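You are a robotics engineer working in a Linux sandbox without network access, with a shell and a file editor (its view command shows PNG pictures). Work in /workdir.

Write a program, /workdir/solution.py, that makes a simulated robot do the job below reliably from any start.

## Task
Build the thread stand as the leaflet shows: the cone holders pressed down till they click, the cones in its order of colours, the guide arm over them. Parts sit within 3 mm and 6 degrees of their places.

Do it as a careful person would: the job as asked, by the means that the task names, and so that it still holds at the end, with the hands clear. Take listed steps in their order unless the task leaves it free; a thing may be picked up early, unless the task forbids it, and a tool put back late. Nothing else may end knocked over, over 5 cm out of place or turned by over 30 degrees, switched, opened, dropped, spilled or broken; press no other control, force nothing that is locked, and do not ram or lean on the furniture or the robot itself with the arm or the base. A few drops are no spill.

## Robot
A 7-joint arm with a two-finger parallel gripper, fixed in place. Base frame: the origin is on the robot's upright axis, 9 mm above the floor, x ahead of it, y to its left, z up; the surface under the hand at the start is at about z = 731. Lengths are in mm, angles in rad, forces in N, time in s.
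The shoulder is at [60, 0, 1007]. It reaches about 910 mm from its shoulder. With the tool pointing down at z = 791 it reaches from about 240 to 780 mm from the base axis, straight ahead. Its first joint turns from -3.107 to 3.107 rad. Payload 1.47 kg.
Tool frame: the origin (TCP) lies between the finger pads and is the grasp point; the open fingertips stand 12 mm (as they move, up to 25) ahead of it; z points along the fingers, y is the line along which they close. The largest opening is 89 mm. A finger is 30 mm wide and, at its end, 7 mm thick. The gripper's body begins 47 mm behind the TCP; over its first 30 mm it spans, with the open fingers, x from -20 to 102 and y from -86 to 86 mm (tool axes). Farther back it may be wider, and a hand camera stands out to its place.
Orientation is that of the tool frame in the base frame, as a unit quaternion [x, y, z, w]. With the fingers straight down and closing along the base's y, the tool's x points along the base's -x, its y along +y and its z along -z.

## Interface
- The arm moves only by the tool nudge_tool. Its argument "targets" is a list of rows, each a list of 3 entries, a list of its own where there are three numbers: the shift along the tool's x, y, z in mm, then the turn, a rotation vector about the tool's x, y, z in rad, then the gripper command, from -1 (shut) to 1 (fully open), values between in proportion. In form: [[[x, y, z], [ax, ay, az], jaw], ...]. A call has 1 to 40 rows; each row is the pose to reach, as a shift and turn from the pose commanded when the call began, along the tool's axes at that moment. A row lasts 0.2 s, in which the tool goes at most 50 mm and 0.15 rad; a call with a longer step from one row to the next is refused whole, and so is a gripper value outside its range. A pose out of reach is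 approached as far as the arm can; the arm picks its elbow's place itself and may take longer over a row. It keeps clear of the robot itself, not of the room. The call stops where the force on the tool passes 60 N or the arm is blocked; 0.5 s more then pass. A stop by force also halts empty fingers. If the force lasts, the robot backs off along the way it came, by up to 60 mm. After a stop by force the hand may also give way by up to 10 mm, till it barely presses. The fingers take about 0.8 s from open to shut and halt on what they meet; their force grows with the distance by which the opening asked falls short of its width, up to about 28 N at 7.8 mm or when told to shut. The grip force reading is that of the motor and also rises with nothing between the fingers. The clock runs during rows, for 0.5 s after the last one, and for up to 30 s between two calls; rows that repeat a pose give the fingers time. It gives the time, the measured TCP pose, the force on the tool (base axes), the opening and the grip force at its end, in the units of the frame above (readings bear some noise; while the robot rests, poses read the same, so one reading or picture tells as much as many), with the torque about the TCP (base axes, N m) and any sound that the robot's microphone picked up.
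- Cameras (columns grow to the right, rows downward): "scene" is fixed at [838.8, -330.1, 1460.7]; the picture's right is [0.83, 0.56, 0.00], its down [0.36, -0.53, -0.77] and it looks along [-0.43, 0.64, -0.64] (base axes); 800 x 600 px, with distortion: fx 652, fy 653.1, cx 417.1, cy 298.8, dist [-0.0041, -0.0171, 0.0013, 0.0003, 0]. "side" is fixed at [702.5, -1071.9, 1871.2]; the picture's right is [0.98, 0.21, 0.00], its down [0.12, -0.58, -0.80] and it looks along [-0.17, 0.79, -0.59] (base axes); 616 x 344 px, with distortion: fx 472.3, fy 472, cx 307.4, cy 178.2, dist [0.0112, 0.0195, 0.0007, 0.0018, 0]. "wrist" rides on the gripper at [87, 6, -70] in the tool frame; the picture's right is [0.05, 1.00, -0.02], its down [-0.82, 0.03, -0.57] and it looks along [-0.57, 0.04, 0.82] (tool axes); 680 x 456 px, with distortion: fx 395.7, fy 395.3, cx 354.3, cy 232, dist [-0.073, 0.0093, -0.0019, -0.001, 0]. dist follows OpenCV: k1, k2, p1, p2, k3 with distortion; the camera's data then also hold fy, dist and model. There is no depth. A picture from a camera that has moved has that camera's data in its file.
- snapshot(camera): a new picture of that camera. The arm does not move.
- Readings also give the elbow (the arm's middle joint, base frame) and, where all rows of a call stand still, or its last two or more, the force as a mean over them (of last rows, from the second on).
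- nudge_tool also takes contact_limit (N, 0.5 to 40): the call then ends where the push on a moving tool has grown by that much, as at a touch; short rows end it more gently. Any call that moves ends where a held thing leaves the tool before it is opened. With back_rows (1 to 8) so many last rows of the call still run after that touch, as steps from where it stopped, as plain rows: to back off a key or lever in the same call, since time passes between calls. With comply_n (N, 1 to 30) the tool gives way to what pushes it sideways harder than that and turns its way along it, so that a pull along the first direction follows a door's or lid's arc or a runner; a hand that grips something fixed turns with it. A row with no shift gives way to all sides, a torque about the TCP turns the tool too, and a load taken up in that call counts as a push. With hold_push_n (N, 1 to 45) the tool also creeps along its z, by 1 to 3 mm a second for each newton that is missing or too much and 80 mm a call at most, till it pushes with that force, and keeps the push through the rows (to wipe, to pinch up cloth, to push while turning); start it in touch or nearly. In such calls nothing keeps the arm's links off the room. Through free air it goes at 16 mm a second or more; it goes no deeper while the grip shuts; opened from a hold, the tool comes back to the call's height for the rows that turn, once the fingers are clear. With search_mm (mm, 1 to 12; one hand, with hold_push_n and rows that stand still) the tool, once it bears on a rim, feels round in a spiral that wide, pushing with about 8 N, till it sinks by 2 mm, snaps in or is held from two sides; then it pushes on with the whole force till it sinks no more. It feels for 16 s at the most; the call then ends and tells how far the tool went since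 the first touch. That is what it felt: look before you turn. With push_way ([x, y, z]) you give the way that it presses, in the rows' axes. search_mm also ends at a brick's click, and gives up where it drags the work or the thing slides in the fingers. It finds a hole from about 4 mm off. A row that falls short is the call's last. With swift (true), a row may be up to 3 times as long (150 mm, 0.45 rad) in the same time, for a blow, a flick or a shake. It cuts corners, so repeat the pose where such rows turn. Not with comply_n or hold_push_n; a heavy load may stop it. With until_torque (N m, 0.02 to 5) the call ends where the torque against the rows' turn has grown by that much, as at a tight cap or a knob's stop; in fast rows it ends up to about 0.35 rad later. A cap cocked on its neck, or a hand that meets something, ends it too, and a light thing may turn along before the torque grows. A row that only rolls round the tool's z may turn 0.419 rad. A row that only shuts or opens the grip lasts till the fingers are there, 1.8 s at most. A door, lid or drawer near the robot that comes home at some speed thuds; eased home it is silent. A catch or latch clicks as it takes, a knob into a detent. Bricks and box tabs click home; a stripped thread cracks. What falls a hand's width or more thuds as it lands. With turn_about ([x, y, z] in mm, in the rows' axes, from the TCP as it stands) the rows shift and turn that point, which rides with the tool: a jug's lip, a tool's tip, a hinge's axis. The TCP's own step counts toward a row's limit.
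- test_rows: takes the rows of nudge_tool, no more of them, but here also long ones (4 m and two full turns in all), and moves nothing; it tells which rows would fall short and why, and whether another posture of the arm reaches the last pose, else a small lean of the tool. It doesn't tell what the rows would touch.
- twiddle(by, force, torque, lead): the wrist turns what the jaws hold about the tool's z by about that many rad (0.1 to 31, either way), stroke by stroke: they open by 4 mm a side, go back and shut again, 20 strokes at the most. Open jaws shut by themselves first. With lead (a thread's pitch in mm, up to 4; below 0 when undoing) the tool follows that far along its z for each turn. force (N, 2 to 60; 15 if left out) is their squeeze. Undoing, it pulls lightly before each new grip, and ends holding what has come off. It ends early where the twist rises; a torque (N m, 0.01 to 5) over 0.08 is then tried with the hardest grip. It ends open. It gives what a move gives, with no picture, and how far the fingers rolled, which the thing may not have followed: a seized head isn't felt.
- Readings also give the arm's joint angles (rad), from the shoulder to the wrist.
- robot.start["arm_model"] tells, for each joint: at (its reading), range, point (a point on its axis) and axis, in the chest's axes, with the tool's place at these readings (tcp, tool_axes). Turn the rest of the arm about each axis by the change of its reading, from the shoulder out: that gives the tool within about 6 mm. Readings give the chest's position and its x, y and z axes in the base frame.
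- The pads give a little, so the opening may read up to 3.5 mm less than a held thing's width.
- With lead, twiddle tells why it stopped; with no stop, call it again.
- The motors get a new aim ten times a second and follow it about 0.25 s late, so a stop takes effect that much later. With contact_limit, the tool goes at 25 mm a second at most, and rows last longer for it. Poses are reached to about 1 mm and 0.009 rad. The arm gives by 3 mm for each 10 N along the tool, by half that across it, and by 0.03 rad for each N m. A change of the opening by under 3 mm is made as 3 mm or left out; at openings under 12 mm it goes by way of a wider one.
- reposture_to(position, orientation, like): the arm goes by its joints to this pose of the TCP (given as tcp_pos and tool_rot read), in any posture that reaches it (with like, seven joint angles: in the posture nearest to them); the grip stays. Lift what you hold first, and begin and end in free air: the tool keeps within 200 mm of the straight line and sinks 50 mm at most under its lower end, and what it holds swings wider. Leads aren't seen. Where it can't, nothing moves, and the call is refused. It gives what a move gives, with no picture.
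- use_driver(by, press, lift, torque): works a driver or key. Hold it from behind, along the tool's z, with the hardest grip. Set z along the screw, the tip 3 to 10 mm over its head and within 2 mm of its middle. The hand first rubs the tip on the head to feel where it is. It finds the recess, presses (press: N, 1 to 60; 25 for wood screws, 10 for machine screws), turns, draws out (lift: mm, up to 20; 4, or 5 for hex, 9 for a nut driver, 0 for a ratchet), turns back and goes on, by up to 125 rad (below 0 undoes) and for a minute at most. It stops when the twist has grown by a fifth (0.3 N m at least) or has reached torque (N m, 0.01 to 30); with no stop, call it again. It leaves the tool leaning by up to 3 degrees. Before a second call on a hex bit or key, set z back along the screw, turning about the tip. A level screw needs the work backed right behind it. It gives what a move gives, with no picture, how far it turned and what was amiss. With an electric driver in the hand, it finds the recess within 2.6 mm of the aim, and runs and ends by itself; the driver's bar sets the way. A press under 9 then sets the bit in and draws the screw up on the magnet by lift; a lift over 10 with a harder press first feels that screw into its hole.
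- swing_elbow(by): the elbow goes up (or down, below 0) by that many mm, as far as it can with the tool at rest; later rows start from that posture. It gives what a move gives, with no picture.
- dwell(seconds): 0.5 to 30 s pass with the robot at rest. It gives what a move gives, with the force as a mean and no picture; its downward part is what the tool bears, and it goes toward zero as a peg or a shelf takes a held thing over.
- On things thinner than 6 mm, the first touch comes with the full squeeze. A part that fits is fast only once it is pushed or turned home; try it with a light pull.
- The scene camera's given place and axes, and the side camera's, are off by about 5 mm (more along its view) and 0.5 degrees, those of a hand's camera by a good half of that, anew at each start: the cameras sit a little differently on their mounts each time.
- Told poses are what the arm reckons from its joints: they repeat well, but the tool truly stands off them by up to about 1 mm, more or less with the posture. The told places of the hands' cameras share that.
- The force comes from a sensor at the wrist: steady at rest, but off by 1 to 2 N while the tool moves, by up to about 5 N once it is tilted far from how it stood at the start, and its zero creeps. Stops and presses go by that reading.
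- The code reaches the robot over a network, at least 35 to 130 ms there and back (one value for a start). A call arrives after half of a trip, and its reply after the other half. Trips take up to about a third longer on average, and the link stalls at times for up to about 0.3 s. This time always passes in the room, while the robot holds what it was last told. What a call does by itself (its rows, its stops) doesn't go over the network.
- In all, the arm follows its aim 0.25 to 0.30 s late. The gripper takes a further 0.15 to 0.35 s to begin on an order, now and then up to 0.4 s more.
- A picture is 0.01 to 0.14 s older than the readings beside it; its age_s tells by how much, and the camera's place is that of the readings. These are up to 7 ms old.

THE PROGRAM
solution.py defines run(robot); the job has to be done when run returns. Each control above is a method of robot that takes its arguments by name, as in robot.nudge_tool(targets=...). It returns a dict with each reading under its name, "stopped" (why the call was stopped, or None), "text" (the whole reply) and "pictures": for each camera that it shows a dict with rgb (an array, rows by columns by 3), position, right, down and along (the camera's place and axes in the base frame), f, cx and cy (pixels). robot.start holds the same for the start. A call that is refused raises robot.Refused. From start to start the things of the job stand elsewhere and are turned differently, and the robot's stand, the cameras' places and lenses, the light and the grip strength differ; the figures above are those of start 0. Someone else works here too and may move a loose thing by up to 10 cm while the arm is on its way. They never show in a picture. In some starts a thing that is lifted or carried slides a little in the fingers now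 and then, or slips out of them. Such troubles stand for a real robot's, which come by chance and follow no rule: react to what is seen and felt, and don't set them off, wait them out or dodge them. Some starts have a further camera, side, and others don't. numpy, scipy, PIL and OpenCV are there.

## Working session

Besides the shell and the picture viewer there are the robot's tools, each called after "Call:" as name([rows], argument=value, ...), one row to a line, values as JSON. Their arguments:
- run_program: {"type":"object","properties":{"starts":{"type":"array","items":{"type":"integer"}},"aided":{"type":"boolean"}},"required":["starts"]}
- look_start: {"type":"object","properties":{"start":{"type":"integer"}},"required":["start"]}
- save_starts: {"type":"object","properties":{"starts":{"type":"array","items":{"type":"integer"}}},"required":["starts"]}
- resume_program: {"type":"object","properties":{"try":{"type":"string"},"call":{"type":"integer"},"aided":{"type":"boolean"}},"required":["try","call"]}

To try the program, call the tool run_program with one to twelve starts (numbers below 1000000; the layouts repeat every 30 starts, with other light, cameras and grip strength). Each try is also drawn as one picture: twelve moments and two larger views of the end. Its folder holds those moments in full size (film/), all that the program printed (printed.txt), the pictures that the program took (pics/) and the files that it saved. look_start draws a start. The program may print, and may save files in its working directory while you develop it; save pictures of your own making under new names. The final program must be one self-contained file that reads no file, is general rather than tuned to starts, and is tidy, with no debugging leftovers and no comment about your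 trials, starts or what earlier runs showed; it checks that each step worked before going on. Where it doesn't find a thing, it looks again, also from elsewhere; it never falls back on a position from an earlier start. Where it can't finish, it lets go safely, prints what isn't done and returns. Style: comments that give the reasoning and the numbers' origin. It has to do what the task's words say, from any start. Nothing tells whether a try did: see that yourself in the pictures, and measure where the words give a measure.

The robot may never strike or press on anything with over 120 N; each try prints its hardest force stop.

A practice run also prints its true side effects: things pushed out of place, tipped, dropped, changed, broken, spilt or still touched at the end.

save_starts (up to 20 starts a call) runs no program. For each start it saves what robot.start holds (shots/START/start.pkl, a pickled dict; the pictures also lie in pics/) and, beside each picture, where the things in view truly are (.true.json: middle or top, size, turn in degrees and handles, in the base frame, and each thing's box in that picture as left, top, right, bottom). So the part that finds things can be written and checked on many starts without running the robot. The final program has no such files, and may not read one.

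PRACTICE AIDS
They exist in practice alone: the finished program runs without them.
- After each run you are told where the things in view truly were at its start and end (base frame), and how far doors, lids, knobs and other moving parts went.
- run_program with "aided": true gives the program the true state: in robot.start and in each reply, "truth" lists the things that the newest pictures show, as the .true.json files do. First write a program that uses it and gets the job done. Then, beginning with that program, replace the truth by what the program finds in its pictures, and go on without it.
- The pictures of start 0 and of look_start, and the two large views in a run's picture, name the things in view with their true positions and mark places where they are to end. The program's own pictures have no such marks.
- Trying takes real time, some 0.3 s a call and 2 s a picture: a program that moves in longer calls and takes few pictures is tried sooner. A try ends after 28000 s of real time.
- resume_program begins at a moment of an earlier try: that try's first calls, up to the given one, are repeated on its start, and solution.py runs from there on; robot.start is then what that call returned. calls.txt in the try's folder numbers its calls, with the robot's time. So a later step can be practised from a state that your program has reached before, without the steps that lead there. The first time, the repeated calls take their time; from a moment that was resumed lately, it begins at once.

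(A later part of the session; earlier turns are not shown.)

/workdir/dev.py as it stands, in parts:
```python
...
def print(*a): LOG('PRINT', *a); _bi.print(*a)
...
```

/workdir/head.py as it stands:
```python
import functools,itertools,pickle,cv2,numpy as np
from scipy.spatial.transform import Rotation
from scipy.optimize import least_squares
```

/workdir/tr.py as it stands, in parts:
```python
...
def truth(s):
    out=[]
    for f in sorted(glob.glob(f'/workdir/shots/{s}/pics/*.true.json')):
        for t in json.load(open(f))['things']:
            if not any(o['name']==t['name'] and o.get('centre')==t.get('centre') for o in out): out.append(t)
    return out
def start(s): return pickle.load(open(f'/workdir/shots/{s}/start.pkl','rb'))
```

```bash
cd /workdir && cat src/25_fit.py src/30_parts.py
```

```text
def varied(body, step, axes):
    """The body shifted by step[:3], turned by step[3:6] (both in these axes), grown by step[6]."""
    pose = Pose(body.pose.p + axes @ step[:3], turn(axes @ step[3:6]) @ body.pose.R)
    return Body(body.kind, pose, body.scale + step[6], body.shape)


def refine(body, views, slack, others=(), axes=np.eye(3), reaches=(5, 3, 2, 2),
           mount=None, guides=None):
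    """Least-squares fit of the body's edges to the pictures' edges.

    slack is how far each entry of the step in varied() may be off, 0 for what is known. Six
    more entries free the camera's mount, which is then corrected in place. guides, one body for
    each picture, tell where to look for the edges in the first round.
    """
    slack = np.array(slack, float)
    free, step = np.flatnonzero(slack), np.zeros(len(slack))
    if mount is not None:
        step[7:] = mount

    def misses(step, matches):
        trial = varied(body, step, axes)
        for view in views if mount is not None else ():
            view.remount(step[7:])
        return np.concatenate([np.sum((view.project(trial.world(edges[:, :3])) - seen) * across, 1)
                               for view, (edges, seen, across, _) in zip(views, matches)])

    for reach in reaches:
        matches = [match_edges(guide, view, others, reach) for view, guide
                   in zip(views, guides or [varied(body, step, axes)] * len(views))]
        outlier, guides = 10 if guides else reach / 3, None
        strength = np.concatenate([m[3] for m in matches])
        for _ in range(3):
            miss = misses(step, matches)
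            slopes = np.column_stack([misses(step + 1e-3 * slack * (np.arange(len(step)) == i),
                                             matches) - miss for i in free]) / 1e-3
            # Neighbouring points err together, so each counts as good to 2 px only.
            weighted = slopes.T * strength / (1 + (miss / outlier) ** 2) / 4
            step[free] -= slack[free] * np.linalg.solve(
                weighted @ slopes + np.eye(len(free)), weighted @ miss + step[free] / slack[free])
        misses(step, matches)
    if mount is not None:
        mount[:] = step[7:]
    return varied(body, step, axes)


def support(body, views, others=()):
    """The share of the body's visible edges that the pictures show within about a pixel."""
    votes = [np.zeros(3)]
    for view in views:
        edges, seen, _, weight = match_edges(body, view, others, 2.5)
        miss = norm(view.project(body.world(edges[:, :3])) - seen)
        votes.append(weight * np.exp(-0.5 * miss ** 2))
    return np.concatenate(votes).mean()


def scan(body, views, turns, shifts, others=(), pivot=None, blur=1.5, keep=4):
    """Try every turn with every shift; the few bodies whose edges lie best on the pictures'."""
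    pivot = body.pose.p if pivot is None else pivot
    turned = [body.moved(Pose(pivot + R @ (body.pose.p - pivot), R @ body.pose.R)) for R in turns]
    score = np.zeros((len(turns), len(shifts)))
    for view in views:
        soft = cv2.GaussianBlur(view.tone, (0, 0), blur)
        slope_y, slope_x = np.gradient(soft, axis=(0, 1))
        for i, trial in enumerate(turned):
            edges = trial.edges_in(view, others)
            if len(edges):
                along = trial.trace(view, edges)[1]
                pixels = view.project(trial.world(edges[:, :3]) + shifts[:, None])
                edge = blur * norm(sample(slope_x, pixels) * along[:, 1:]
                                   - sample(slope_y, pixels) * along[:, :1])
                score[i] += (edge / (edge + 0.3)).mean(axis=1)
    best = []
    for _ in range(keep):
        i, j = np.unravel_index(score.argmax(), score.shape)
        best.append(turned[i].moved(turned[i].pose.shifted(shifts[j])))
        score[max(i - 1, 0):i + 2, norm(shifts - shifts[j]) < 2.5] = 0
    return best


# ---------------------------------------------------------------- the parts
# Measured from close pictures, in mm, for a base 260 mm long. A set differs from these by one
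# common factor, which is measured on its base. A part's origin is under its hole, on its foot.

PLATE_TOP, PIN_TOP, PIN_PITCH = 11.6, 90.5, 86.7
SOCKET_Y, SOCKET_TOP = 59.7, 50.1       # the socket stands behind the middle pin
DISH_FLOOR, REST_FLOOR, REST_TOP = 3.6, 7.6, 34.7
CONES = ("gold", "rust", "navy")
HEIGHT = {"dish": 10.5, "cushion": 9.6, "holder": 40.4, "mast": 241.0, "guide": 29.8,
          **dict.fromkeys(CONES, 104.0)}
COUNT = {"dish": 3, "cushion": 3, "holder": 3, "gold": 1, "rust": 1, "navy": 1,
         "guide": 1, "rest": 1}
PAGE_WIDTH, PAGE_HEIGHT, PAGE_SLOPE = 420.0, 306.0, np.radians(60.0)   # the same for all sets


def make_shapes():
    base = Shape().box(-130, 130, -41.4, 83.7, 0, PLATE_TOP)
    base.box(-13.6, 13.6, SOCKET_Y - 13.6, SOCKET_Y + 13.6, PLATE_TOP, SOCKET_TOP, 8)
    base.frame(-6.8, 6.8, SOCKET_Y - 6.8, SOCKET_Y + 6.8, SOCKET_TOP - 0.3, 8)
    guide = Shape().box(-11.5, 11.5, -11.5, 11.5, 0, HEIGHT["guide"])
    guide.box(-98.2, 98.2, -SOCKET_Y - 9.6, -SOCKET_Y + 9.6, 0, 5.8)
    guide.box(-5.8, 5.8, -SOCKET_Y + 9.6, -11.5, 0, 5.8)
    for x in (-PIN_PITCH, 0, PIN_PITCH):
        base.cone(3.7, PLATE_TOP, 3.7, PIN_TOP - 0.1, x).ring(1.9, PIN_TOP, x)
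        guide.ring(5.9, 7.2, x, -SOCKET_Y)
    cone = Shape().cone(21, 0, 27, 11).cone(27, 11, 19.3, 95.2).cone(13.3, 95.2, 12.6, 104)
    cone.ring(27, 11).ring(19.3, 95.2).ring(12.6, 104).ring(9.8, 104)
    return {
        "base": base, "guide": guide, **dict.fromkeys(CONES, cone),
        "dish": Shape().cone(28.7, 0, 28.7, 10.5).ring(28.7, 0).ring(28.7, 10.5).ring(26, 10.5),
        "cushion": Shape().cone(24.9, 0, 24.9, 9.6).ring(24.9, 0).ring(24.9, 9.6).ring(4.4, 9.6),
        "holder": Shape().cone(19.3, 0, 15, 40.4).ring(19.3, 0).ring(15, 40.4).ring(4.1, 40.4),
        "mast": Shape().box(-6.6, 6.6, -6.6, 6.6, 0, 241, 16).frame(-6.6, 6.6, -6.6, 6.6, 0, 16),
        "rest": Shape().box(-38.5, 38.5, -38.5, 38.5, 0, REST_FLOOR)
                       .box(-13, 13, -13, 13, REST_FLOOR, REST_TOP, 1),
        "leaflet": Shape().box(-PAGE_WIDTH / 2, PAGE_WIDTH / 2, 0, PAGE_HEIGHT, -2, 0),
    }


SHAPES = make_shapes()
PAINT = {"dish": "black", "rest": "black", "cushion": "teal", "holder": "white", "base": "slate",
         "gold": "gold", "rust": "red", "guide": "red", "navy": "navy"}
SYMMETRY = {"base": np.pi, "guide": 2 * np.pi, "rest": np.pi / 2, "mast": np.pi / 2}


# ---------------------------------------------------------------- finding parts by their colour

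def ramp(value, low, high):
    return np.clip((value - low) / (high - low), 0, 1)


def tints(view):
    """Per pixel the logarithms of red/green, of blue/green and of green."""
    logs = np.log(cv2.GaussianBlur(view.rgb.astype(np.float32), (0, 0), 1.2) + 6)
    return np.dstack([logs[..., 0] - logs[..., 1], logs[..., 2] - logs[..., 1], logs[..., 1]])


def bench_tint(views, middle):
    """The commonest tint round the middle of the work, which is that of the bench top."""
    points = middle + lattice(span(300, 6), span(300, 6), [0])
    values = []
    for view in views:
        pixels = view.project(points)
        values.append(sample(tints(view), pixels[view.inside(pixels)])[:, :2])
    values = np.vstack(values)
    # The top is greener than the floor and the leaflet, so the search begins on the green side.
    tint = np.median(values[values.sum(axis=1) < np.median(values.sum(axis=1))], axis=0)
    for _ in range(5):
        tint = np.median(values[norm(values - tint) < 0.05], axis=0)
    return tint


def paints(view, tint):
    """For each paint a map, 0 to 1, of where it shows.

    All is relative to the bench top, which takes out the light and the camera's cast. The
    limits lie between the paints' measured ranges.
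    """
    values = tints(view)
    off = norm(values[..., :2] - tint)
    bench = np.median(values[(off < max(0.04, np.percentile(off, 3)))], axis=0)
    red, blue, light = np.moveaxis(values - bench, 2, 0)
    cool = blue - red
    warm = ramp(-cool, 0.45, 0.85)
    yellow = ramp((1 - np.exp(blue)) / np.maximum(np.exp(red) - np.exp(blue), 0.05), 0.40, 0.50)
    teal = ramp(-red - blue, 0.04, 0.14) * ramp(-red, 0.07, 0.16)
    navy = ramp(cool, 0.33, 0.50) * ramp(-light, 0.45, 0.85) * (1 - teal)
    white = ramp(red - 0.3 * blue, 0.02, 0.05) * ramp(light, -0.9, -0.5) * ramp(cool, -0.5, -0.3)
    maps = {
        "black": ramp(-light, 0.35, 0.75) * ramp(-cool, -0.20, -0.10) * ramp(cool, -0.6, -0.35),
        "slate": ramp(cool, 0.07, 0.16) * ramp(-light, -0.1, 0.1) * (1 - teal) * (1 - navy / 2),
        "teal": teal, "navy": navy, "gold": warm * yellow, "red": warm * (1 - yellow),
        "white": white,
    }
    return {name: value.astype(np.float32) for name, value in maps.items()}


def slide_onto(body, view, paint, pad):
    """Slide the body over the bench to where its silhouette is fullest of its paint and the
    band round it emptiest. paint is the map padded by pad px. Gives (score, body)."""
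    pixels = view.project(body.corners())
    reach = int(np.clip(0.35 * np.ptp(pixels, axis=0).max(), 8, 60))
    band = max(3, reach // 5)
    low = np.floor(pixels.min(axis=0)).astype(int) - band - 1
    high = np.ceil(pixels.max(axis=0)).astype(int) + band + 1
    if np.any(low - reach < -pad) or np.any(high + reach > view.size + pad):
        return 0.0, body
    layers = []
    for corners in body.shape.corners:
        hull = cv2.convexHull((8 * (view.project(body.world(corners)) - low)).astype(np.int32))
        layers.append(cv2.fillConvexPoly(np.zeros((high - low)[::-1], np.uint8), hull, 1, shift=3))
    inner = np.max(layers, axis=0)
    outer = cv2.dilate(inner, cv2.getStructuringElement(cv2.MORPH_ELLIPSE, (2 * band + 1,) * 2))
    outer -= inner
    if body.kind in CONES:
        inner -= layers[-1]     # the tube's end has another colour than the thread
    template = (inner / max(inner.sum(), 1) - 0.8 * outer / outer.sum()).astype(np.float32)
    (x0, y0), (x1, y1) = low - reach + pad, high + reach + pad
    _, score, _, at = cv2.minMaxLoc(cv2.matchTemplate(paint[y0:y1, x0:x1], template, cv2.TM_CCORR))
    middle = body.middle()
    there = view.hit(view.rays(view.project(middle) + np.array(at) - reach), middle[2])[0]
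    return score, body.moved(body.pose.shifted(there - middle))


def spot(view, model, yaws, wanted, others=()):
    """Where the picture may show this model, turned by any of the yaws: [(score, body)].

    wanted(point) limits the search. The model's pose gives its height and how it lies.
    """
    pad, paint = 400, view.paint[PAINT[model.kind]].copy()
    # What is hidden or outside the picture speaks neither for a part nor against it.
    hidden = cv2.dilate(np.max([b.silhouette(view) for b in
                                [fingers(view.tool, view.opening), *others]], axis=0),
                        np.ones((9, 9))) > 0
    paint[hidden] = 0
    height = model.middle()[2]
    girth = {"guide": 25, "base": 150}.get(model.kind, 40)
    sigma = 0.25 * girth * view.focal[0] / max(view.camera.p[2] - height, 100)
    soft = cv2.GaussianBlur(cv2.resize(paint, None, fx=0.25, fy=0.25, interpolation=cv2.INTER_AREA),
                            (0, 0), sigma / 4)
    peaks = (soft >= cv2.dilate(soft, np.ones((2 * int(sigma / 4) + 3,) * 2))) & (soft > 0.3)
    seeds = np.argwhere(peaks)[np.argsort(-soft[peaks])][:, ::-1] * 4 + 1.5
    paint[hidden] = 0.4
    paint = np.pad(paint, pad, constant_values=0.4)
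    found = []
    for seed in view.hit(view.rays(seeds), height) if len(seeds) else ():
        if not wanted(seed) or any(s > 0.6 and b.distance(seed[None])[0] < 15 for s, b in found):
            continue
        trials = []
        for yaw in yaws:
            body = model.moved(Pose(model.pose.p, about_z(yaw) @ model.pose.R))
            trials.append(slide_onto(body.moved(body.pose.shifted(seed - body.middle())),
                                     view, paint, pad))
        # A second slide, now that the silhouette is drawn from the right viewpoint.
        trials = sorted(trials, key=lambda t: -t[0])[:4]
        found.append(max((slide_onto(b, view, paint, pad) for _, b in trials), key=lambda t: t[0]))
    return sorted([(s, b) for s, b in found if s > 0.35 and wanted(b.middle())],
                  key=lambda t: -t[0])
```

```bash
cd /workdir && cat src/40_arm.py src/50_bench.py exp1.py dev.py
```

```text
# ---------------------------------------------------------------- the arm

WIDE_OPEN = 89.0


def hand_axes(heading, lean=0.0):
    """Fingers down, the camera on the side given by heading, the fingers leaning that way."""
    return about_z(heading) @ turn([0, -lean, 0]) @ np.diag([1.0, -1.0, -1.0])


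def to_segment(points, a, b):
    share = np.clip((points - a) @ (b - a) / ((b - a) @ (b - a)), 0, 1)
    return norm(points - a - share[:, None] * (b - a))


class Arm:
    """Moves and readings in the base frame, and the arm's reach and bulk."""

    def __init__(self, robot):
        self.robot, self.jaw, self.heard = robot, 1.0, []
        self.mount = np.zeros(6)
        self.read(robot.start)
        model = robot.start["arm_model"]
        points, axes = np.array(model["point"]), np.array(model["axis"])
        self.shoulder = points[1] + robot.start["chest position"]
        self.upper_arm, self.forearm = norm(points[3] - points[1]), norm(points[5] - points[3])
        self.wrist_back = (model["tcp"] - points[5]) @ axes[6]
        self.wrist_aside = norm(np.cross(model["tcp"] - points[5], axes[6]))
        self.crank = np.arccos(unit(points[5] - points[3]) @ axes[4])
        self.lens = self.tool.inverse()(robot.start["pictures"]["wrist"]["position"])

    def read(self, reply):
        self.reply = reply
        self.tool = Pose(reply["tcp_pos"], Rotation.from_quat(reply["tool_rot"]).as_matrix())
        self.force, self.opening = np.array(reply["ft_force"], float), reply["opening"]
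        return reply

    def look(self):
        picture = self.robot.snapshot(camera="wrist")["pictures"]["wrist"]
        return View(picture, self.tool, self.opening, self.mount)

    # The shoulder's upright axis is the middle of these cylinder coordinates.

    def azimuth(self, p):
        return bearing(p - self.shoulder)

    def radius(self, p):
        return norm((p - self.shoulder)[..., :2])

    def place(self, radius, azimuth, z):
        return self.shoulder * [1, 1, 0] + radius * level(azimuth) + z * UP

    def coordinates(self, tool):
        """Radius, azimuth, height, two of lean, and roll. Roll 0 has the camera on the outside;
        the last joint has its stop where the roll is half a turn."""
        R = hand_axes(self.azimuth(tool.p)).T @ tool.R
        lean = shortest_turn(UP, R[:, 2])
        return np.array([self.radius(tool.p), self.azimuth(tool.p), tool.p[2],
                         *turn_of(lean)[:2], bearing((lean.T @ R)[:, 0])])

    def arc(self, start, goal):
        """Poses from start to goal, round the shoulder and never through the last joint's stop."""
        a, b = self.coordinates(start), self.coordinates(goal)
        d = np.abs(b - a)
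        length = norm([d[0], max(a[0], b[0]) * d[1], d[2]])
        steps = max(1, int(np.ceil(max(length / 40, (d[1] + norm(d[3:])) / 0.14))))
        return [Pose(self.place(*c[:3]), hand_axes(c[1]) @ turn([c[3], c[4], 0]) @ about_z(c[5]))
                for c in np.linspace(a, b, steps + 1)[1:]]

    @staticmethod
    def line(start, goal, step=35.0):
        shift, spin = goal.p - start.p, turn_of(goal.R @ start.R.T)
        steps = max(1, int(np.ceil(max(norm(shift) / step, norm(spin) / 0.13))))
        return [Pose(start.p + t * shift, turn(t * spin) @ start.R)
                for t in np.linspace(0, 1, steps + 1)[1:]]

    def posture(self, tool):
        """With the elbow up: (spare reach in mm, elbow, wrist, the forearm's direction)."""
        z = tool.R[:, 2]
        outward = unit(np.cross(z, np.cross(level(self.azimuth(tool.p)), -UP)))
        aside = outward
        for _ in range(3):
            wrist = tool.p - self.wrist_back * z - self.wrist_aside * aside
            reach, way = norm(wrist - self.shoulder), unit(wrist - self.shoulder)
            hinge = unit(np.cross(way, UP))
            rise = np.arccos(np.clip((self.upper_arm ** 2 + reach ** 2 - self.forearm ** 2)
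                                     / (2 * self.upper_arm * reach), -1, 1))
            elbow = self.shoulder + self.upper_arm * turn(rise * hinge) @ way
            forearm = turn(-self.crank * hinge) @ unit(wrist - elbow)
            # The wrist's offset lies in the plane of forearm and tool.
            bend = forearm - (forearm @ z) * z
            aside = unit(bend * np.sign(bend @ outward) + 0.05 * outward)
        return self.upper_arm + self.forearm - reach, elbow, wrist, forearm

    def reaches(self, tool):
        # 8 mm keeps the elbow bent; 2.7 rad of roll keeps off the last joint's stop at 3.05.
        return self.posture(tool)[0] > 8 and abs(self.coordinates(tool)[5]) < 2.7

    @functools.lru_cache(maxsize=None)
    def hand_shape(self, opening):
        """Fingers, knuckles and body as the task states them, then the camera and its bracket."""
        shape, (x, y, z), wide = Shape(), self.lens, max(opening / 2 + 42, 55)
        shape.solids += finger_shape(opening).solids
        shape.corners += finger_shape(opening).corners
        shape.box(-20, 20, -wide, wide, -90, -47).box(-52, 40, -55, 55, -160, -77)
        shape.box(x - 18, x + 30, y - 24, y + 24, z - 35, z + 12).box(35, x, -12, 12, -140, z - 12)
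        return shape

    def hand(self, tool, opening):
        return Body("hand", tool, shape=self.hand_shape(round(opening)))

    def room(self, tool, opening, points, held=None):
        """The least distance of these points from the hand, what it holds, wrist and forearm."""
        _, elbow, wrist, forearm = self.posture(tool)
        z = tool.R[:, 2]
        crook, knee = tool.p - self.wrist_back * z, wrist - 190 * forearm
        # The links' radii as the pictures show them, and 10 mm for the elbow's free choice.
        links = ((tool.p - 150 * z, crook, 48), (crook, wrist, 70), (wrist, knee, 58),
                 (knee, elbow, 70))
        tall = points[points[:, 2] > min(wrist[2], tool.p[2] - 150 * z[2]) - 130]
        near = points[norm(points - tool.p + 70 * z) < 210]
        gaps = [to_segment(tall, a, b) - radius for a, b, radius in links]
        gaps.append(self.hand(tool, opening).distance(near))
        if held is not None:
            load = held.moved(tool @ held.pose)
            gaps.append(load.distance(points[norm(points - load.middle()) < 190]))
        return np.concatenate(gaps + [[60.0]]).min()

    def follow(self, poses, **options):
        """Go through the poses. Gives the reason if the robot stopped on the way."""
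        for first in range(0, len(poses), 40):
            steps = [self.tool.inverse() @ pose for pose in poses[first:first + 40]]
            rows = [[s.p.tolist(), turn_of(s.R).tolist(), self.jaw] for s in steps]
            if self.read(self.robot.nudge_tool(targets=rows, **options))["stopped"]:
                return self.reply["stopped"]
        return None

    def move(self, goal, step=35.0, **options):
        return self.follow(self.line(self.tool, goal, step), **options)

    def grip(self, opening):
        self.jaw = float(np.clip(2 * opening / WIDE_OPEN - 1, -1, 1))
        self.read(self.robot.nudge_tool(targets=[[[0, 0, 0], [0, 0, 0], self.jaw]] * 2))

    def repose(self, goal):
        """Go there by the joints, into the plain posture with the elbow up."""
        roll = self.coordinates(goal)[5]
        self.read(self.robot.reposture_to(
            position=goal.p.tolist(), orientation=Rotation.from_matrix(goal.R).as_quat().tolist(),
            like=[float(self.azimuth(goal.p)), 0.0, 0.0, 1.8, 0.0, 1.2, float(roll)]))


# ---------------------------------------------------------------- what stands where on the bench

def yaws_of(kind):
    return np.arange(0, SYMMETRY.get(kind, 0.01), np.pi / 24)


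def find_base(views, rough_z):
    """The base, which also gives the bench's height and the set's size; None if not seen."""
    found = [(score, body, view) for view in views for scale in (0.95, 1.02, 1.09, 1.16)
             for score, body in spot(view, Body("base", Pose([0, 0, rough_z]), scale),
                                     yaws_of("base"), lambda p: True)]
    if not found:
        return None
    # The best picture is one that shows all of it, near its middle.
    _, base, view = max(found, key=lambda f: f[0] - norm(f[2].project(f[1].middle())
                                                         - f[2].centre) / 1500)
    # The silhouette fits both ways round; the edges of pins and socket tell which is right.
    trials = [refine(trial, [view], [8, 8, 0, 0, 0, 0.1, 0.05], reaches=(6, 4, 3, 2))
              for half in (0, np.pi)
              for trial in scan(base, [view], [about_z(half + a) for a in span(0.09, 0.03)],
                                lattice(span(8, 2), span(8, 2), [0]), pivot=base.middle(),
                                blur=2.5, keep=2)]
    base = max(trials, key=lambda b: support(b, [view]))
    # One picture can't tell near and small from far and large; the others can.
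    eye = view.camera.p
    trials = [Body("base", Pose(eye + k * (base.pose.p - eye), base.pose.R), k * base.scale)
              for k in 1 + span(0.07, 0.005)]
    base = max(trials, key=lambda b: support(b, views))
    base = refine(base, views, [8, 8, 8, 0, 0, 0.05, 0.03])
    return base if support(base, views) > 0.3 else None


def track(body, view, others=(), shift=4.0, spin=0.0):
    """The body fitted afresh, as it stands on the bench within this shift and turn."""
    grid = span(shift, min(1.5, shift / 3))
    turns = [about_z(a) for a in span(spin, 0.02)]
    trials = scan(body, [view], turns, lattice(grid, grid, [0]), others, body.middle(), keep=3)
    slack = [4, 4, 0, 0, 0, 0.05 * (body.kind in SYMMETRY or spin > 0), 0]
    return max((refine(b, [view], slack, others) for b in trials),
               key=lambda b: support(b, [view], others))


def calibrate(base, views, mount):
    """Fit the base and the camera's mount together to pictures from several sides."""
    # Each picture is first fitted alone, so that its edges are told apart in spite of the mount.
    guides = [refine(track(base, view, shift=12, spin=0.02), [view], [6, 6, 6, .01, .01, .02, 0])
              for view in views]
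    # The task gives the mount's error as about 3 mm and 0.3 degrees.
    slack = [10, 10, 10, 0, 0, 0.05, 0.03] + [3] * 3 + [0.005] * 3
    return refine(base, views, slack, reaches=(2, 3, 2, 2), mount=mount, guides=guides)


def gather(views, model, wanted, others=()):
    """The places where several pictures agree on such a part: [(score, body)], the best first."""
    groups = []
    for score, body in sorted((hit for view in views
                               for hit in spot(view, model, yaws_of(model.kind), wanted, others)),
                              key=lambda hit: -hit[0]):
        group = next((g for g in groups if norm(g[1].middle() - body.middle()) < 20), None)
        if group is None:
            groups.append([[score], body])
        else:
            group[0].append(score)
    return sorted(((scores[0] + 0.1 * sum(s - 0.6 for s in scores[1:3] if s > 0.6), body)
                   for scores, body in groups), key=lambda hit: -hit[0])


def find_leaflet(views, near, yaw):
    """The leaflet, sought round this place and yaw as a page brighter than all beside it."""
    # Closing takes the print off the page.
    lights = [cv2.morphologyEx(np.log(cv2.GaussianBlur(v.rgb[..., 0].astype(np.float32), (0, 0), 1.5)
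                                      + 6), cv2.MORPH_CLOSE, np.ones((15, 15))) for v in views]
    half = PAGE_WIDTH / 2
    border = Shape().frame(-half, half, 0, PAGE_HEIGHT, 0, 9).edges
    inward = np.cross(UP, border[:, 3:])
    for reach, step, spin in ((260, 20, 0.8), (30, 5, 0.15)):
        places = near + lattice(span(reach, step), span(reach, step), [0])
        yaws = yaw + span(spin, step / 200)
        score, seen = np.zeros((2, len(yaws), len(places)))
        for i, (view, light) in itertools.product(range(len(yaws)), zip(views, lights)):
            R = about_z(yaws[i]) @ turn([PAGE_SLOPE, 0, 0])
            on, off = (view.project((border[:, :3] + side * step * inward) @ R.T + places[:, None])
                       for side in (0.8, -0.8))
            valid = view.inside(on) & view.inside(off)
            score[i] += (valid * np.tanh((sample(light, on) - sample(light, off)) / 0.2)).sum(1)
            seen[i] += valid.sum(1)
        score /= seen + 20
        i, j = np.unravel_index(score.argmax(), score.shape)
        yaw, near = yaws[i], places[j]
    if score.max() < 0.3:
        return None
    return Body("leaflet", Pose(near, about_z(yaw) @ turn([PAGE_SLOPE, 0, 0])))


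def read_leaflet(view, leaflet):
    """The cones' colours in step 5, from left to right with the socket behind; None if unclear."""
    # Step 5 is the first panel of the page's second row; it is sampled at 1 mm.
    x, y = np.meshgrid(np.arange(-205.0, -95), np.arange(90.0, 185))
    pixels = view.project(leaflet.world(np.dstack([x, y, 0 * x])))
    inks = {"gold": view.paint["gold"], "rust": view.paint["red"],
            "navy": view.paint["navy"] + view.paint["black"]}
    places = {}
    for colour, ink in inks.items():
        # Opening removes digits, arrows and outlines; the parts list's cones are smaller.
        mask = cv2.morphologyEx((sample(ink, pixels) > 0.4).astype(np.uint8), cv2.MORPH_OPEN,
                                np.ones((4, 4)))
        count, _, stats, middles = cv2.connectedComponentsWithStats(mask)
        if count < 2 or stats[1:, cv2.CC_STAT_AREA].max() < 60:
            return None
        places[colour] = middles[1 + stats[1:, cv2.CC_STAT_AREA].argmax()]
    order = sorted(places, key=lambda colour: places[colour][0])
    gaps = np.diff([places[colour] for colour in order], axis=0)
    # The drawn cones stand side by side, 23 mm apart.
    return order if np.all(np.abs(gaps - [23, 0]) < [8, 14]) else None


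def find_mast(view, rest):
    """The mast in its rest, whose hole lets it stand a little turned and askew."""
    mast = Body("mast", Pose(rest.world([0, 0, REST_FLOOR]), rest.pose.R), rest.scale)
    turns = [turn([a, b, 0]) @ about_z(c)
             for a, b, c in lattice(span(0.016, 0.008), span(0.016, 0.008), span(0.3, 0.075))]
    trials = scan(mast, [view], turns, lattice(span(3, 1), span(3, 1), [0]), [rest], keep=8)
    return max((refine(b, [view], [2, 2, 1, 0.02, 0.02, 0.1, 0], [rest]) for b in trials),
               key=lambda b: support(b, [view], [rest]))


def run(robot):
    arm = Arm(robot)
    c = robot.start["pictures"]["scene"]
    middle = c["position"] + c["along"] * (740 - c["position"][2]) / c["along"][2]
    a0 = arm.azimuth(middle)
    arm.move(arm.tool.at_height(max(arm.tool.p[2], 1130)))
    views = []
    for i, a in enumerate(a0 + np.linspace(-0.9, 0.9, 5)):
        goal = Pose(arm.place(490, a, 1280), hand_axes(a, 0.55))
        arm.repose(goal)
        views.append(arm.look())
    tint = bench_tint(views, middle)
    for v in views: v.paint = paints(v, tint)
    base = find_base(views, 740)
    LOG('BASE0', base.pose.p, base.pose.yaw, base.scale, support(base, views))
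    z = base.pose.p[2]
    rest = gather(views, Body('rest', Pose([0, 0, z]), base.scale), lambda p: 200 < arm.radius(p) < 1000)[0][1]
    h = base.pose.yaw + np.pi / 2
    m = base.world([0, 20, 30])
    arm.repose(Pose(m * [1, 1, 0] + [0, 0, z + 400], hand_axes(h, 1.1)))
    arm.look()
    close = []
    mast = np.linspace(rest.pose.p, rest.pose.p + [0, 0, 275], 40)
    for dh, lean, hz in ((0, 0.45, 230), (1.5, 0.15, 200), (0, 0, 160), (-1.5, 0.15, 200)):
        R = hand_axes(h + dh, lean)
        goal = Pose(m * [1, 1, 0] + [0, 0, z + hz], R)
        LOG('room', arm.room(goal, 89, mast))
        if min(arm.room(p, 89, mast) for p in arm.arc(arm.tool, goal)) < 15: continue
        arm.follow(arm.arc(arm.tool, goal))
        close.append(arm.look())
    base = calibrate(base, close, arm.mount)
    for v in close: REC(v, base); v.rec['mount'] = arm.mount.copy()
    LOG('BASE1', base.pose.p, base.world([0, 21.15, 0]), np.degrees(base.pose.yaw), base.scale, [support(base, [v]) for v in close], arm.mount[:3], np.degrees(arm.mount[3:]))

# ======== DEV ========
import pickle as _pk, time as _tm, traceback as _tb, builtins as _bi
np.set_printoptions(precision=2, suppress=True, linewidth=200)
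_log = open('log.txt', 'w'); _views = []
def LOG(*a): _bi.print(*a, file=_log, flush=True)
def print(*a): LOG('PRINT', *a); _bi.print(*a)
_look, _read, _run = Arm.look, Arm.read, run
def _who(n=3): return '<'.join(f.name for f in _tb.extract_stack()[::-1] if f.name not in ('_who','_l','_r','follow','look','<lambda>','<listcomp>'))[:44]
def _l(self):
    v = _look(self)
    _views.append(dict(rgb=cv2.imencode('.png', v.rgb)[1], position=v.told.p, right=v.told.R[:, 0], down=v.told.R[:, 1], along=v.told.R[:, 2], f=v.focal[0], fy=v.focal[1], cx=v.centre[0], cy=v.centre[1], dist=v.dist, p=v.tool.p, R=v.tool.R, opening=v.opening, mount=self.mount.copy(), tag=_who(), bodies=[]))
    v.rec = _views[-1]; v.n = len(_views) - 1
    LOG('  VIEW', v.n, _who())
    return v
_skip = ('text','time_s','tcp_pos','tool_rot','ft_force','moment','opening','grasp_force','joint angles','elbow',"joints allow a turn about the tool's z of",'chest position','chest axes','truth','pictures','arm_model')
def _r(self, reply):
    _read(self, reply)
    LOG('   ', reply['time_s'], _who(), self.tool.p, 'F', self.force, 'op', reply['opening'], reply['grasp_force'], 'q', np.round(reply['joint angles'], 1), {k: v for k, v in reply.items() if k not in _skip and v is not None} or '')
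    return reply
Arm.look, Arm.read = _l, _r
def REC(view, body):
    if body is not None and hasattr(view, 'rec'): view.rec['bodies'].append((body.kind, body.pose.p, body.pose.R, body.scale))
def run(robot):
    t0 = _tm.time()
    try: _run(robot)
    finally:
        _pk.dump(_views, open('views.pkl', 'wb')); LOG('real', _tm.time() - t0, 'cpu', _tm.process_time())
```

```bash
cd /workdir && cat off.py tr.py mont.py t_spot.py; ls runs runs/006_start0 runs/006_start0/*
```

```text
import glob,sys,time,pickle
for f in sorted(glob.glob('/workdir/src/*.py')): exec(compile(open(f).read(),f,'exec'))
from tr import *
from mont import mont
np.set_printoptions(precision=2,suppress=True,linewidth=200)
def load(run,idx=None,mount=None):
    P=pickle.load(open(f'/workdir/runs/{run}/views.pkl','rb'));V=[]
    for i in (range(len(P)) if idx is None else idx):
        if i>=len(P):break
        p=dict(P[i]);p['rgb']=cv2.imdecode(p['rgb'],1)
        v=View(p,Pose(p['p'],p['R']),p['opening'],P[-1]['mount'] if mount is None else mount);v.tag=p['tag'];v.n=i%len(P)
        v.bodies=[Body(k,Pose(a,R),s) for k,a,R,s in p['bodies']];V.append(v)
    return V
def draw(v,bodies=None,k=1,gam=0.8):
    im=cv2.resize((255*(v.rgb[...,::-1]/255.)**gam).astype(np.uint8),None,fx=k,fy=k,interpolation=cv2.INTER_CUBIC)
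    for b in (v.bodies if bodies is None else bodies):
        for q in (b.trace(v,b.edges_in(v))[0]+.5)*k-.5: cv2.circle(im,tuple(int(x) for x in np.round(q*8)),7,(255,0,255),-1,16,3)
    cv2.putText(im,f'{v.n} {v.tag[:30]}',(5,20),0,0.6,(0,255,255),2)
    return im
class FakeRobot:
    def __init__(s,st): s.start=start(st)
def painted(V,st):
    c=start(st)['pictures']['scene'];m=c['position']+c['along']*(740-c['position'][2])/c['along'][2]
    t=bench_tint(V[:5],m)
    for v in V:v.paint=paints(v,t)
    return V
if __name__=='__main__':
    V=load(sys.argv[1],eval(sys.argv[2]));mont([draw(v) for v in V],int(sys.argv[3]),'/workdir/v/a.png',int(sys.argv[4]))
import json,pickle,glob,numpy as np
def truth(s):
    out=[]
    for f in sorted(glob.glob(f'/workdir/shots/{s}/pics/*.true.json')):
        for t in json.load(open(f))['things']:
            if not any(o['name']==t['name'] and o.get('centre')==t.get('centre') for o in out): out.append(t)
    return out
def start(s): return pickle.load(open(f'/workdir/shots/{s}/start.pkl','rb'))
import cv2,numpy as np,sys
def mont(ims,cols,out,w=None):
    if w: ims=[cv2.resize(i,(w,int(i.shape[0]*w/i.shape[1])),interpolation=cv2.INTER_AREA if w<i.shape[1] else cv2.INTER_CUBIC) for i in ims]
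    H=max(i.shape[0] for i in ims);W=max(i.shape[1] for i in ims)
    rows=(len(ims)+cols-1)//cols
    M=np.zeros((rows*H,cols*W,3),np.uint8)
    for k,i in enumerate(ims):
        M[k//cols*H:k//cols*H+i.shape[0],k%cols*W:k%cols*W+i.shape[1]]=i
    cv2.imwrite(out,M)
if __name__=='__main__':
    out,cols,w=sys.argv[1],int(sys.argv[2]),int(sys.argv[3])
    ims=[]
    for f in sys.argv[4:]:
        i=cv2.imread(f); cv2.putText(i,f[-34:],(5,20),0,0.6,(0,255,255),2); ims.append(i)
    mont(ims,cols,out,w)
import glob,sys,time
exec(open('head.py').read()+''.join(open(f).read() for f in sorted(glob.glob('src/[123]*.py'))))
from tr import *
from mont import mont
for s in range(40):
    d=start(s);c=d['pictures']['scene'];m=c['position']+c['along']*(740-c['position'][2])/c['along'][2]
    T=truth(s);az=[np.arctan2(t['centre'][1],t['centre'][0]-60) for t in T];a=np.arctan2(m[1],m[0]-60)
    print(f'({np.hypot(m[0]-60,m[1]):.0f} {min(az)-a:.1f} {max(az)-a:.1f})',end=' ')
print()
for run in ['004_start0','005_start3','005_start4','004_start7','004_start8','004_start13']:
    st=int(run.split('start')[1]);T=truth(st)+[t for t in (truth(st+30) if st<10 else []) if 'stand' in t['name']]
    P=pickle.load(open(f'runs/{run}/views.pkl','rb'))
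    V=[View(p,Pose(p['p'],p['R']),p['opening'],np.zeros(6)) for p in P if p['tag']=='survey']
    c=start(st)['pictures']['scene'];m=c['position']+c['along']*(740-c['position'][2])/c['along'][2]
    tint=bench_tint(V,m)
    for v in V:v.paint=paints(v,tint)
    if st==8:
        v=V[4];mont([v.rgb[...,::-1]]+[cv2.cvtColor((v.paint[k]*255).astype(np.uint8),8) for k in v.paint],3,'v/a.png',500)
    print(run,tint)
    for kind in PAINT:
        t0=time.time();out=[]
        R=turn([PAGE_SLOPE,0,0]) if kind=='leaflet' else None
        for i,v in enumerate(V):
            for sc,b in spot(v,Body(kind,Pose([0,0,740],R),1.02),np.arange(0,SYMMETRY.get(kind,0.01),np.pi/24),lambda p:200<norm(p[:2]-[60,0])<1000):
                nm={'rest':'square'}.get(kind,kind);e=min([norm(b.middle()[:2]-t['centre'][:2]) for t in T if nm in t['name']]+[999])
                out.append((sc,e))
        print(f'  {kind:8s} {time.time()-t0:.1f}s true',' '.join(f'{s:.2f}/{e:.0f}' for s,e in out if e<25),'| false',' '.join(f'{s:.2f}' for s,e in sorted(out)[::-1] if e>=25)[:40])
runs/006_start0/calls.txt
runs/006_start0/film.png
runs/006_start0/log.txt
runs/006_start0/printed.txt
runs/006_start0/solution.py
runs/006_start0/views.pkl

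runs:
003_start0
004_start0
004_start13
004_start7
004_start8
005_start0
005_start3
005_start4
006_start0
006_start3
006_start4

runs/006_start0:
calls.txt
film
film.png
log.txt
pics
printed.txt
solution.py
views.pkl

runs/006_start0/film:
00_0s.png
01_7s.png
02_7s.png
03_12s.png
04_12s.png
05_19s.png
06_19s.png
07_24s.png
08_24s.png
09_31s.png
10_31s.png
11_31s.png

runs/006_start0/pics:
000_scene.json
000_scene.png
000_side.json
000_side.png
000_wrist.json
000_wrist.png
003_wrist.json
003_wrist.png
006_wrist.json
006_wrist.png
008_wrist.json
008_wrist.png
010_wrist.json
010_wrist.png
013_wrist.json
013_wrist.png
016_wrist.json
016_wrist.png
018_wrist.json
018_wrist.png
020_wrist.json
020_wrist.png
023_wrist.json
023_wrist.png
026_wrist.json
026_wrist.png
```

View /workdir/start0/pics/000_scene.png

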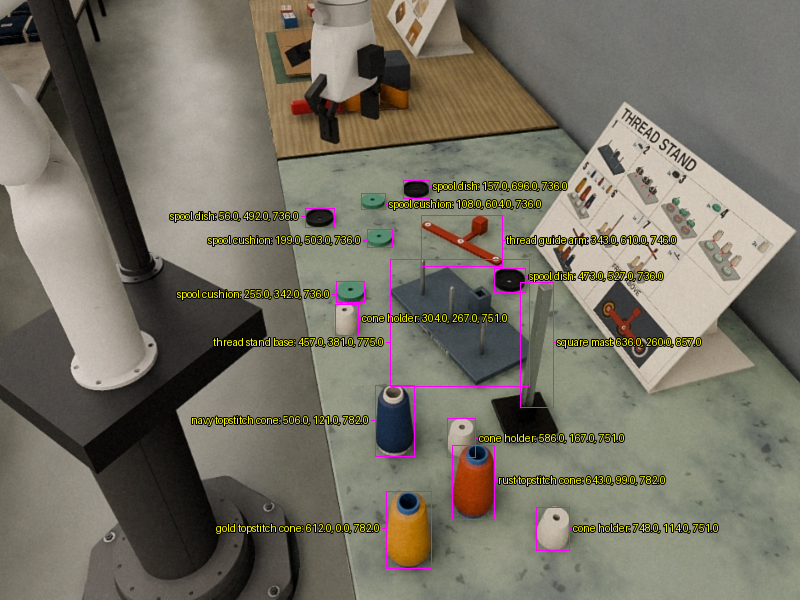

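```bash
cd /workdir && python3 off.py 006_start0 "range(10)" 3 620; cat runs/006_start0/log.txt; cat runs/006_start0/calls.txt | head -8; python3 -c "
from tr import *
for t in truth(0): print(t)
d=start(0); print(d['text']); print(d.keys())"; nproc; free -g
```

```text
    0.0 __init__<run<run<<module><_run_code<_run_mod [ 250.7  376.8 1040.1] F [0. 0. 0.] op 88.7 0.0 q [ 1.1 -0.2 -0.   2.  -0.   1.3 -2. ] 
    1.2 move<run<run<<module><_run_code<_run_module_ [ 250.7  376.7 1129.3] F [ 0.3  0.4 -0.1] op 88.7 0.2 q [ 1.1 -0.2  0.   1.8  0.   1.6 -2. ] 
    4.5 repose<run<run<<module><_run_code<_run_modul [ 550.1   12.3 1280. ] F [0.2 0.6 0.4] op 88.7 0.0 q [ 0.1 -0.3 -0.   1.6 -0.   1.2 -0. ] 
  VIEW 0 run<run<<module><_run_code<_run_module_as_ma
    6.8 repose<run<run<<module><_run_code<_run_modul [ 496.5  222.9 1279.9] F [-0.1  0.4  0.4] op 88.7 0.1 q [ 0.5 -0.3  0.   1.6  0.   1.2 -0. ] 
  VIEW 1 run<run<<module><_run_code<_run_module_as_ma
    8.3 repose<run<run<<module><_run_code<_run_modul [ 353.6  391.8 1280.2] F [-0.3  0.5 -0.5] op 88.7 0.0 q [ 0.9 -0.3  0.   1.6  0.   1.2 -0. ] 
  VIEW 2 run<run<<module><_run_code<_run_module_as_ma
    10.5 repose<run<run<<module><_run_code<_run_modul [ 155.4  480.8 1280.1] F [-0.4  0.1 -0.5] op 88.7 0.0 q [ 1.3 -0.3  0.   1.6  0.   1.2 -0. ] 
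  VIEW 3 run<run<<module><_run_code<_run_module_as_ma
    12.1 repose<run<run<<module><_run_code<_run_modul [ -63.7  474.  1280.3] F [-0.4  0.2 -0.6] op 88.7 0.0 q [ 1.8 -0.3  0.1  1.6  0.   1.2 -0. ] 
  VIEW 4 run<run<<module><_run_code<_run_module_as_ma
BASE0 [447.95 363.07 732.97] -0.41557940057161175 0.9846149141592799 0.7162565313884085
    19.5 repose<run<run<<module><_run_code<_run_modul [ 455.1  381.7 1132.7] F [-0.8  0.4 -0.3] op 88.7 0.0 q [ 1.5 -0.4 -0.7  2.3  0.9  0.2 -1.3] 
  VIEW 5 run<run<<module><_run_code<_run_module_as_ma
room 60.0
    21.3 run<run<<module><_run_code<_run_module_as_ma [456.3 380.8 963.5] F [-0.3  0.4 -0.3] op 88.7 0.1 q [ 1.2  0.  -0.5  2.2  0.4  0.6 -0.7] 
  VIEW 6 run<run<<module><_run_code<_run_module_as_ma
room 60.0
    24.4 run<run<<module><_run_code<_run_module_as_ma [455.4 381.9 933.1] F [-0.4  0.1 -0.4] op 88.7 0.0 q [ 1.   0.4 -0.4  1.7  0.3  1.2 -2.1] 
  VIEW 7 run<run<<module><_run_code<_run_module_as_ma
room 60.0
    27.4 run<run<<module><_run_code<_run_module_as_ma [455.8 380.8 892.4] F [-0.7  0.2  0. ] op 88.7 0.0 q [ 1.3  0.4 -0.6  1.8  0.3  1.  -0.6] 
  VIEW 8 run<run<<module><_run_code<_run_module_as_ma
room 60.0
    30.6 run<run<<module><_run_code<_run_module_as_ma [455.6 380.9 933.6] F [-0.2  0.3  0.2] op 88.7 0.1 q [ 1.7  0.4 -1.   1.8  0.2  1.   1. ] 
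  VIEW 9 run<run<<module><_run_code<_run_module_as_ma
BASE1 [449.   361.57 731.29] [457.36 380.58 731.29] -23.756344911985718 0.9822644392556776 [np.float64(0.8564492464244721), np.float64(0.8326579841767854), np.float64(0.8695141122634059), np.float64(0.8168752351956511)] [ 1.97 -1.36  3.53] [-0.05  0.18 -0.16]
real 27.043265342712402 cpu 5.333562502
1 1.2 s nudge_tool
2 4.5 s reposture_to
3 4.6 s snapshot
4 6.8 s reposture_to
5 6.9 s snapshot
6 8.3 s reposture_to
7 8.3 s snapshot
8 10.5 s reposture_to
{'name': 'spool dish', 'centre': [473.0, 527.0, 736.0], 'size': [57.0, 57.0, 10.0], 'yaw': -144.0, 'tilt': 0, 'foot_top_z': [731.0, 741.0], 'box': [494, 268, 525, 292]}
{'name': 'spool cushion', 'centre': [199.0, 503.0, 736.0], 'size': [49.0, 49.0, 9.0], 'yaw': 98.0, 'tilt': 0, 'foot_top_z': [731.0, 740.0], 'box': [367, 229, 392, 247]}
{'name': 'gold topstitch cone', 'centre': [612.0, 0.0, 782.0], 'size': [53.0, 53.0, 103.0], 'yaw': -6.0, 'tilt': 0, 'foot_top_z': [731.0, 833.0], 'box': [386, 491, 431, 568]}
{'name': 'spool dish', 'centre': [56.0, 492.0, 736.0], 'size': [57.0, 57.0, 10.0], 'yaw': 73.0, 'tilt': 0, 'foot_top_z': [731.0, 741.0], 'box': [305, 208, 334, 227]}
{'name': 'spool cushion', 'centre': [255.0, 342.0, 736.0], 'size': [49.0, 49.0, 9.0], 'yaw': 5.0, 'tilt': 0, 'foot_top_z': [731.0, 740.0], 'box': [336, 281, 364, 302]}
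{'name': 'rust topstitch cone', 'centre': [643.0, 99.0, 782.0], 'size': [53.0, 53.0, 103.0], 'yaw': 33.0, 'tilt': 0, 'foot_top_z': [731.0, 833.0], 'box': [452, 445, 494, 519]}
{'name': 'spool dish', 'centre': [157.0, 696.0, 736.0], 'size': [57.0, 57.0, 10.0], 'yaw': 38.0, 'tilt': 0, 'foot_top_z': [731.0, 741.0], 'box': [403, 180, 429, 198]}
{'name': 'spool cushion', 'centre': [108.0, 604.0, 736.0], 'size': [49.0, 49.0, 9.0], 'yaw': -18.0, 'tilt': 0, 'foot_top_z': [731.0, 740.0], 'box': [361, 193, 385, 209]}
{'name': 'navy topstitch cone', 'centre': [506.0, 121.0, 782.0], 'size': [53.0, 53.0, 103.0], 'yaw': -57.0, 'tilt': 0, 'foot_top_z': [731.0, 833.0], 'box': [375, 385, 414, 456]}
{'name': 'square mast', 'centre': [636.0, 260.0, 857.0], 'size': [13.0, 13.0, 237.0], 'yaw': 145.0, 'tilt': 0, 'foot_top_z': [738.0, 976.0], 'box': [520, 282, 553, 407]}
{'name': 'thread guide arm', 'centre': [343.0, 610.0, 746.0], 'size': [194.0, 80.0, 29.0], 'yaw': -9.0, 'tilt': 0, 'foot_top_z': [731.0, 760.0], 'box': [421, 215, 502, 266]}
{'name': 'cone holder', 'centre': [748.0, 114.0, 751.0], 'size': [38.0, 38.0, 40.0], 'yaw': 134.0, 'tilt': 0, 'foot_top_z': [731.0, 771.0], 'box': [536, 507, 569, 550]}
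{'name': 'cone holder', 'centre': [304.0, 267.0, 751.0], 'size': [38.0, 38.0, 40.0], 'yaw': 125.0, 'tilt': 0, 'foot_top_z': [731.0, 771.0], 'box': [335, 304, 358, 335]}
{'name': 'cone holder', 'centre': [586.0, 167.0, 751.0], 'size': [38.0, 38.0, 40.0], 'yaw': -73.0, 'tilt': 0, 'foot_top_z': [731.0, 771.0], 'box': [447, 418, 475, 457]}
{'name': 'thread stand base', 'centre': [457.0, 381.0, 775.0], 'size': [256.0, 123.0, 89.0], 'yaw': -24.0, 'tilt': 0, 'foot_top_z': [731.0, 820.0], 'box': [390, 259, 529, 386]}
time_s: 0.0
tcp_pos: [250.7, 376.8, 1040.1]
tool_rot: [0.001, 1.0, 0.0, 0.001]
ft_force: [0.0, 0.0, 0.0]
moment: [0.0, 0.0, 0.0]
opening: 88.7
grasp_force: 0.0
joint angles: [1.11, -0.192, -0.007, 2.037, -0.002, 1.297, -2.037]
elbow: [58.0, -4.1, 1305.0]
chest position: [0.1, 0.1, 1007.0]
chest axes: [[1.0, -0.0004, 0.0], [0.0004, 1.0, 0.0], [0.0, 0.0, 1.0]]
dict_keys(['stopped', 'text', 'time_s', 'tcp_pos', 'tool_rot', 'ft_force', 'moment', 'opening', 'grasp_force', 'joint angles', 'elbow', 'chest position', 'chest axes', 'pictures', 'arm_model'])
2
               total        used        free      shared  buff/cache   available
Mem:               3           0           3           0           0           3
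Swap:              0           0           0
```

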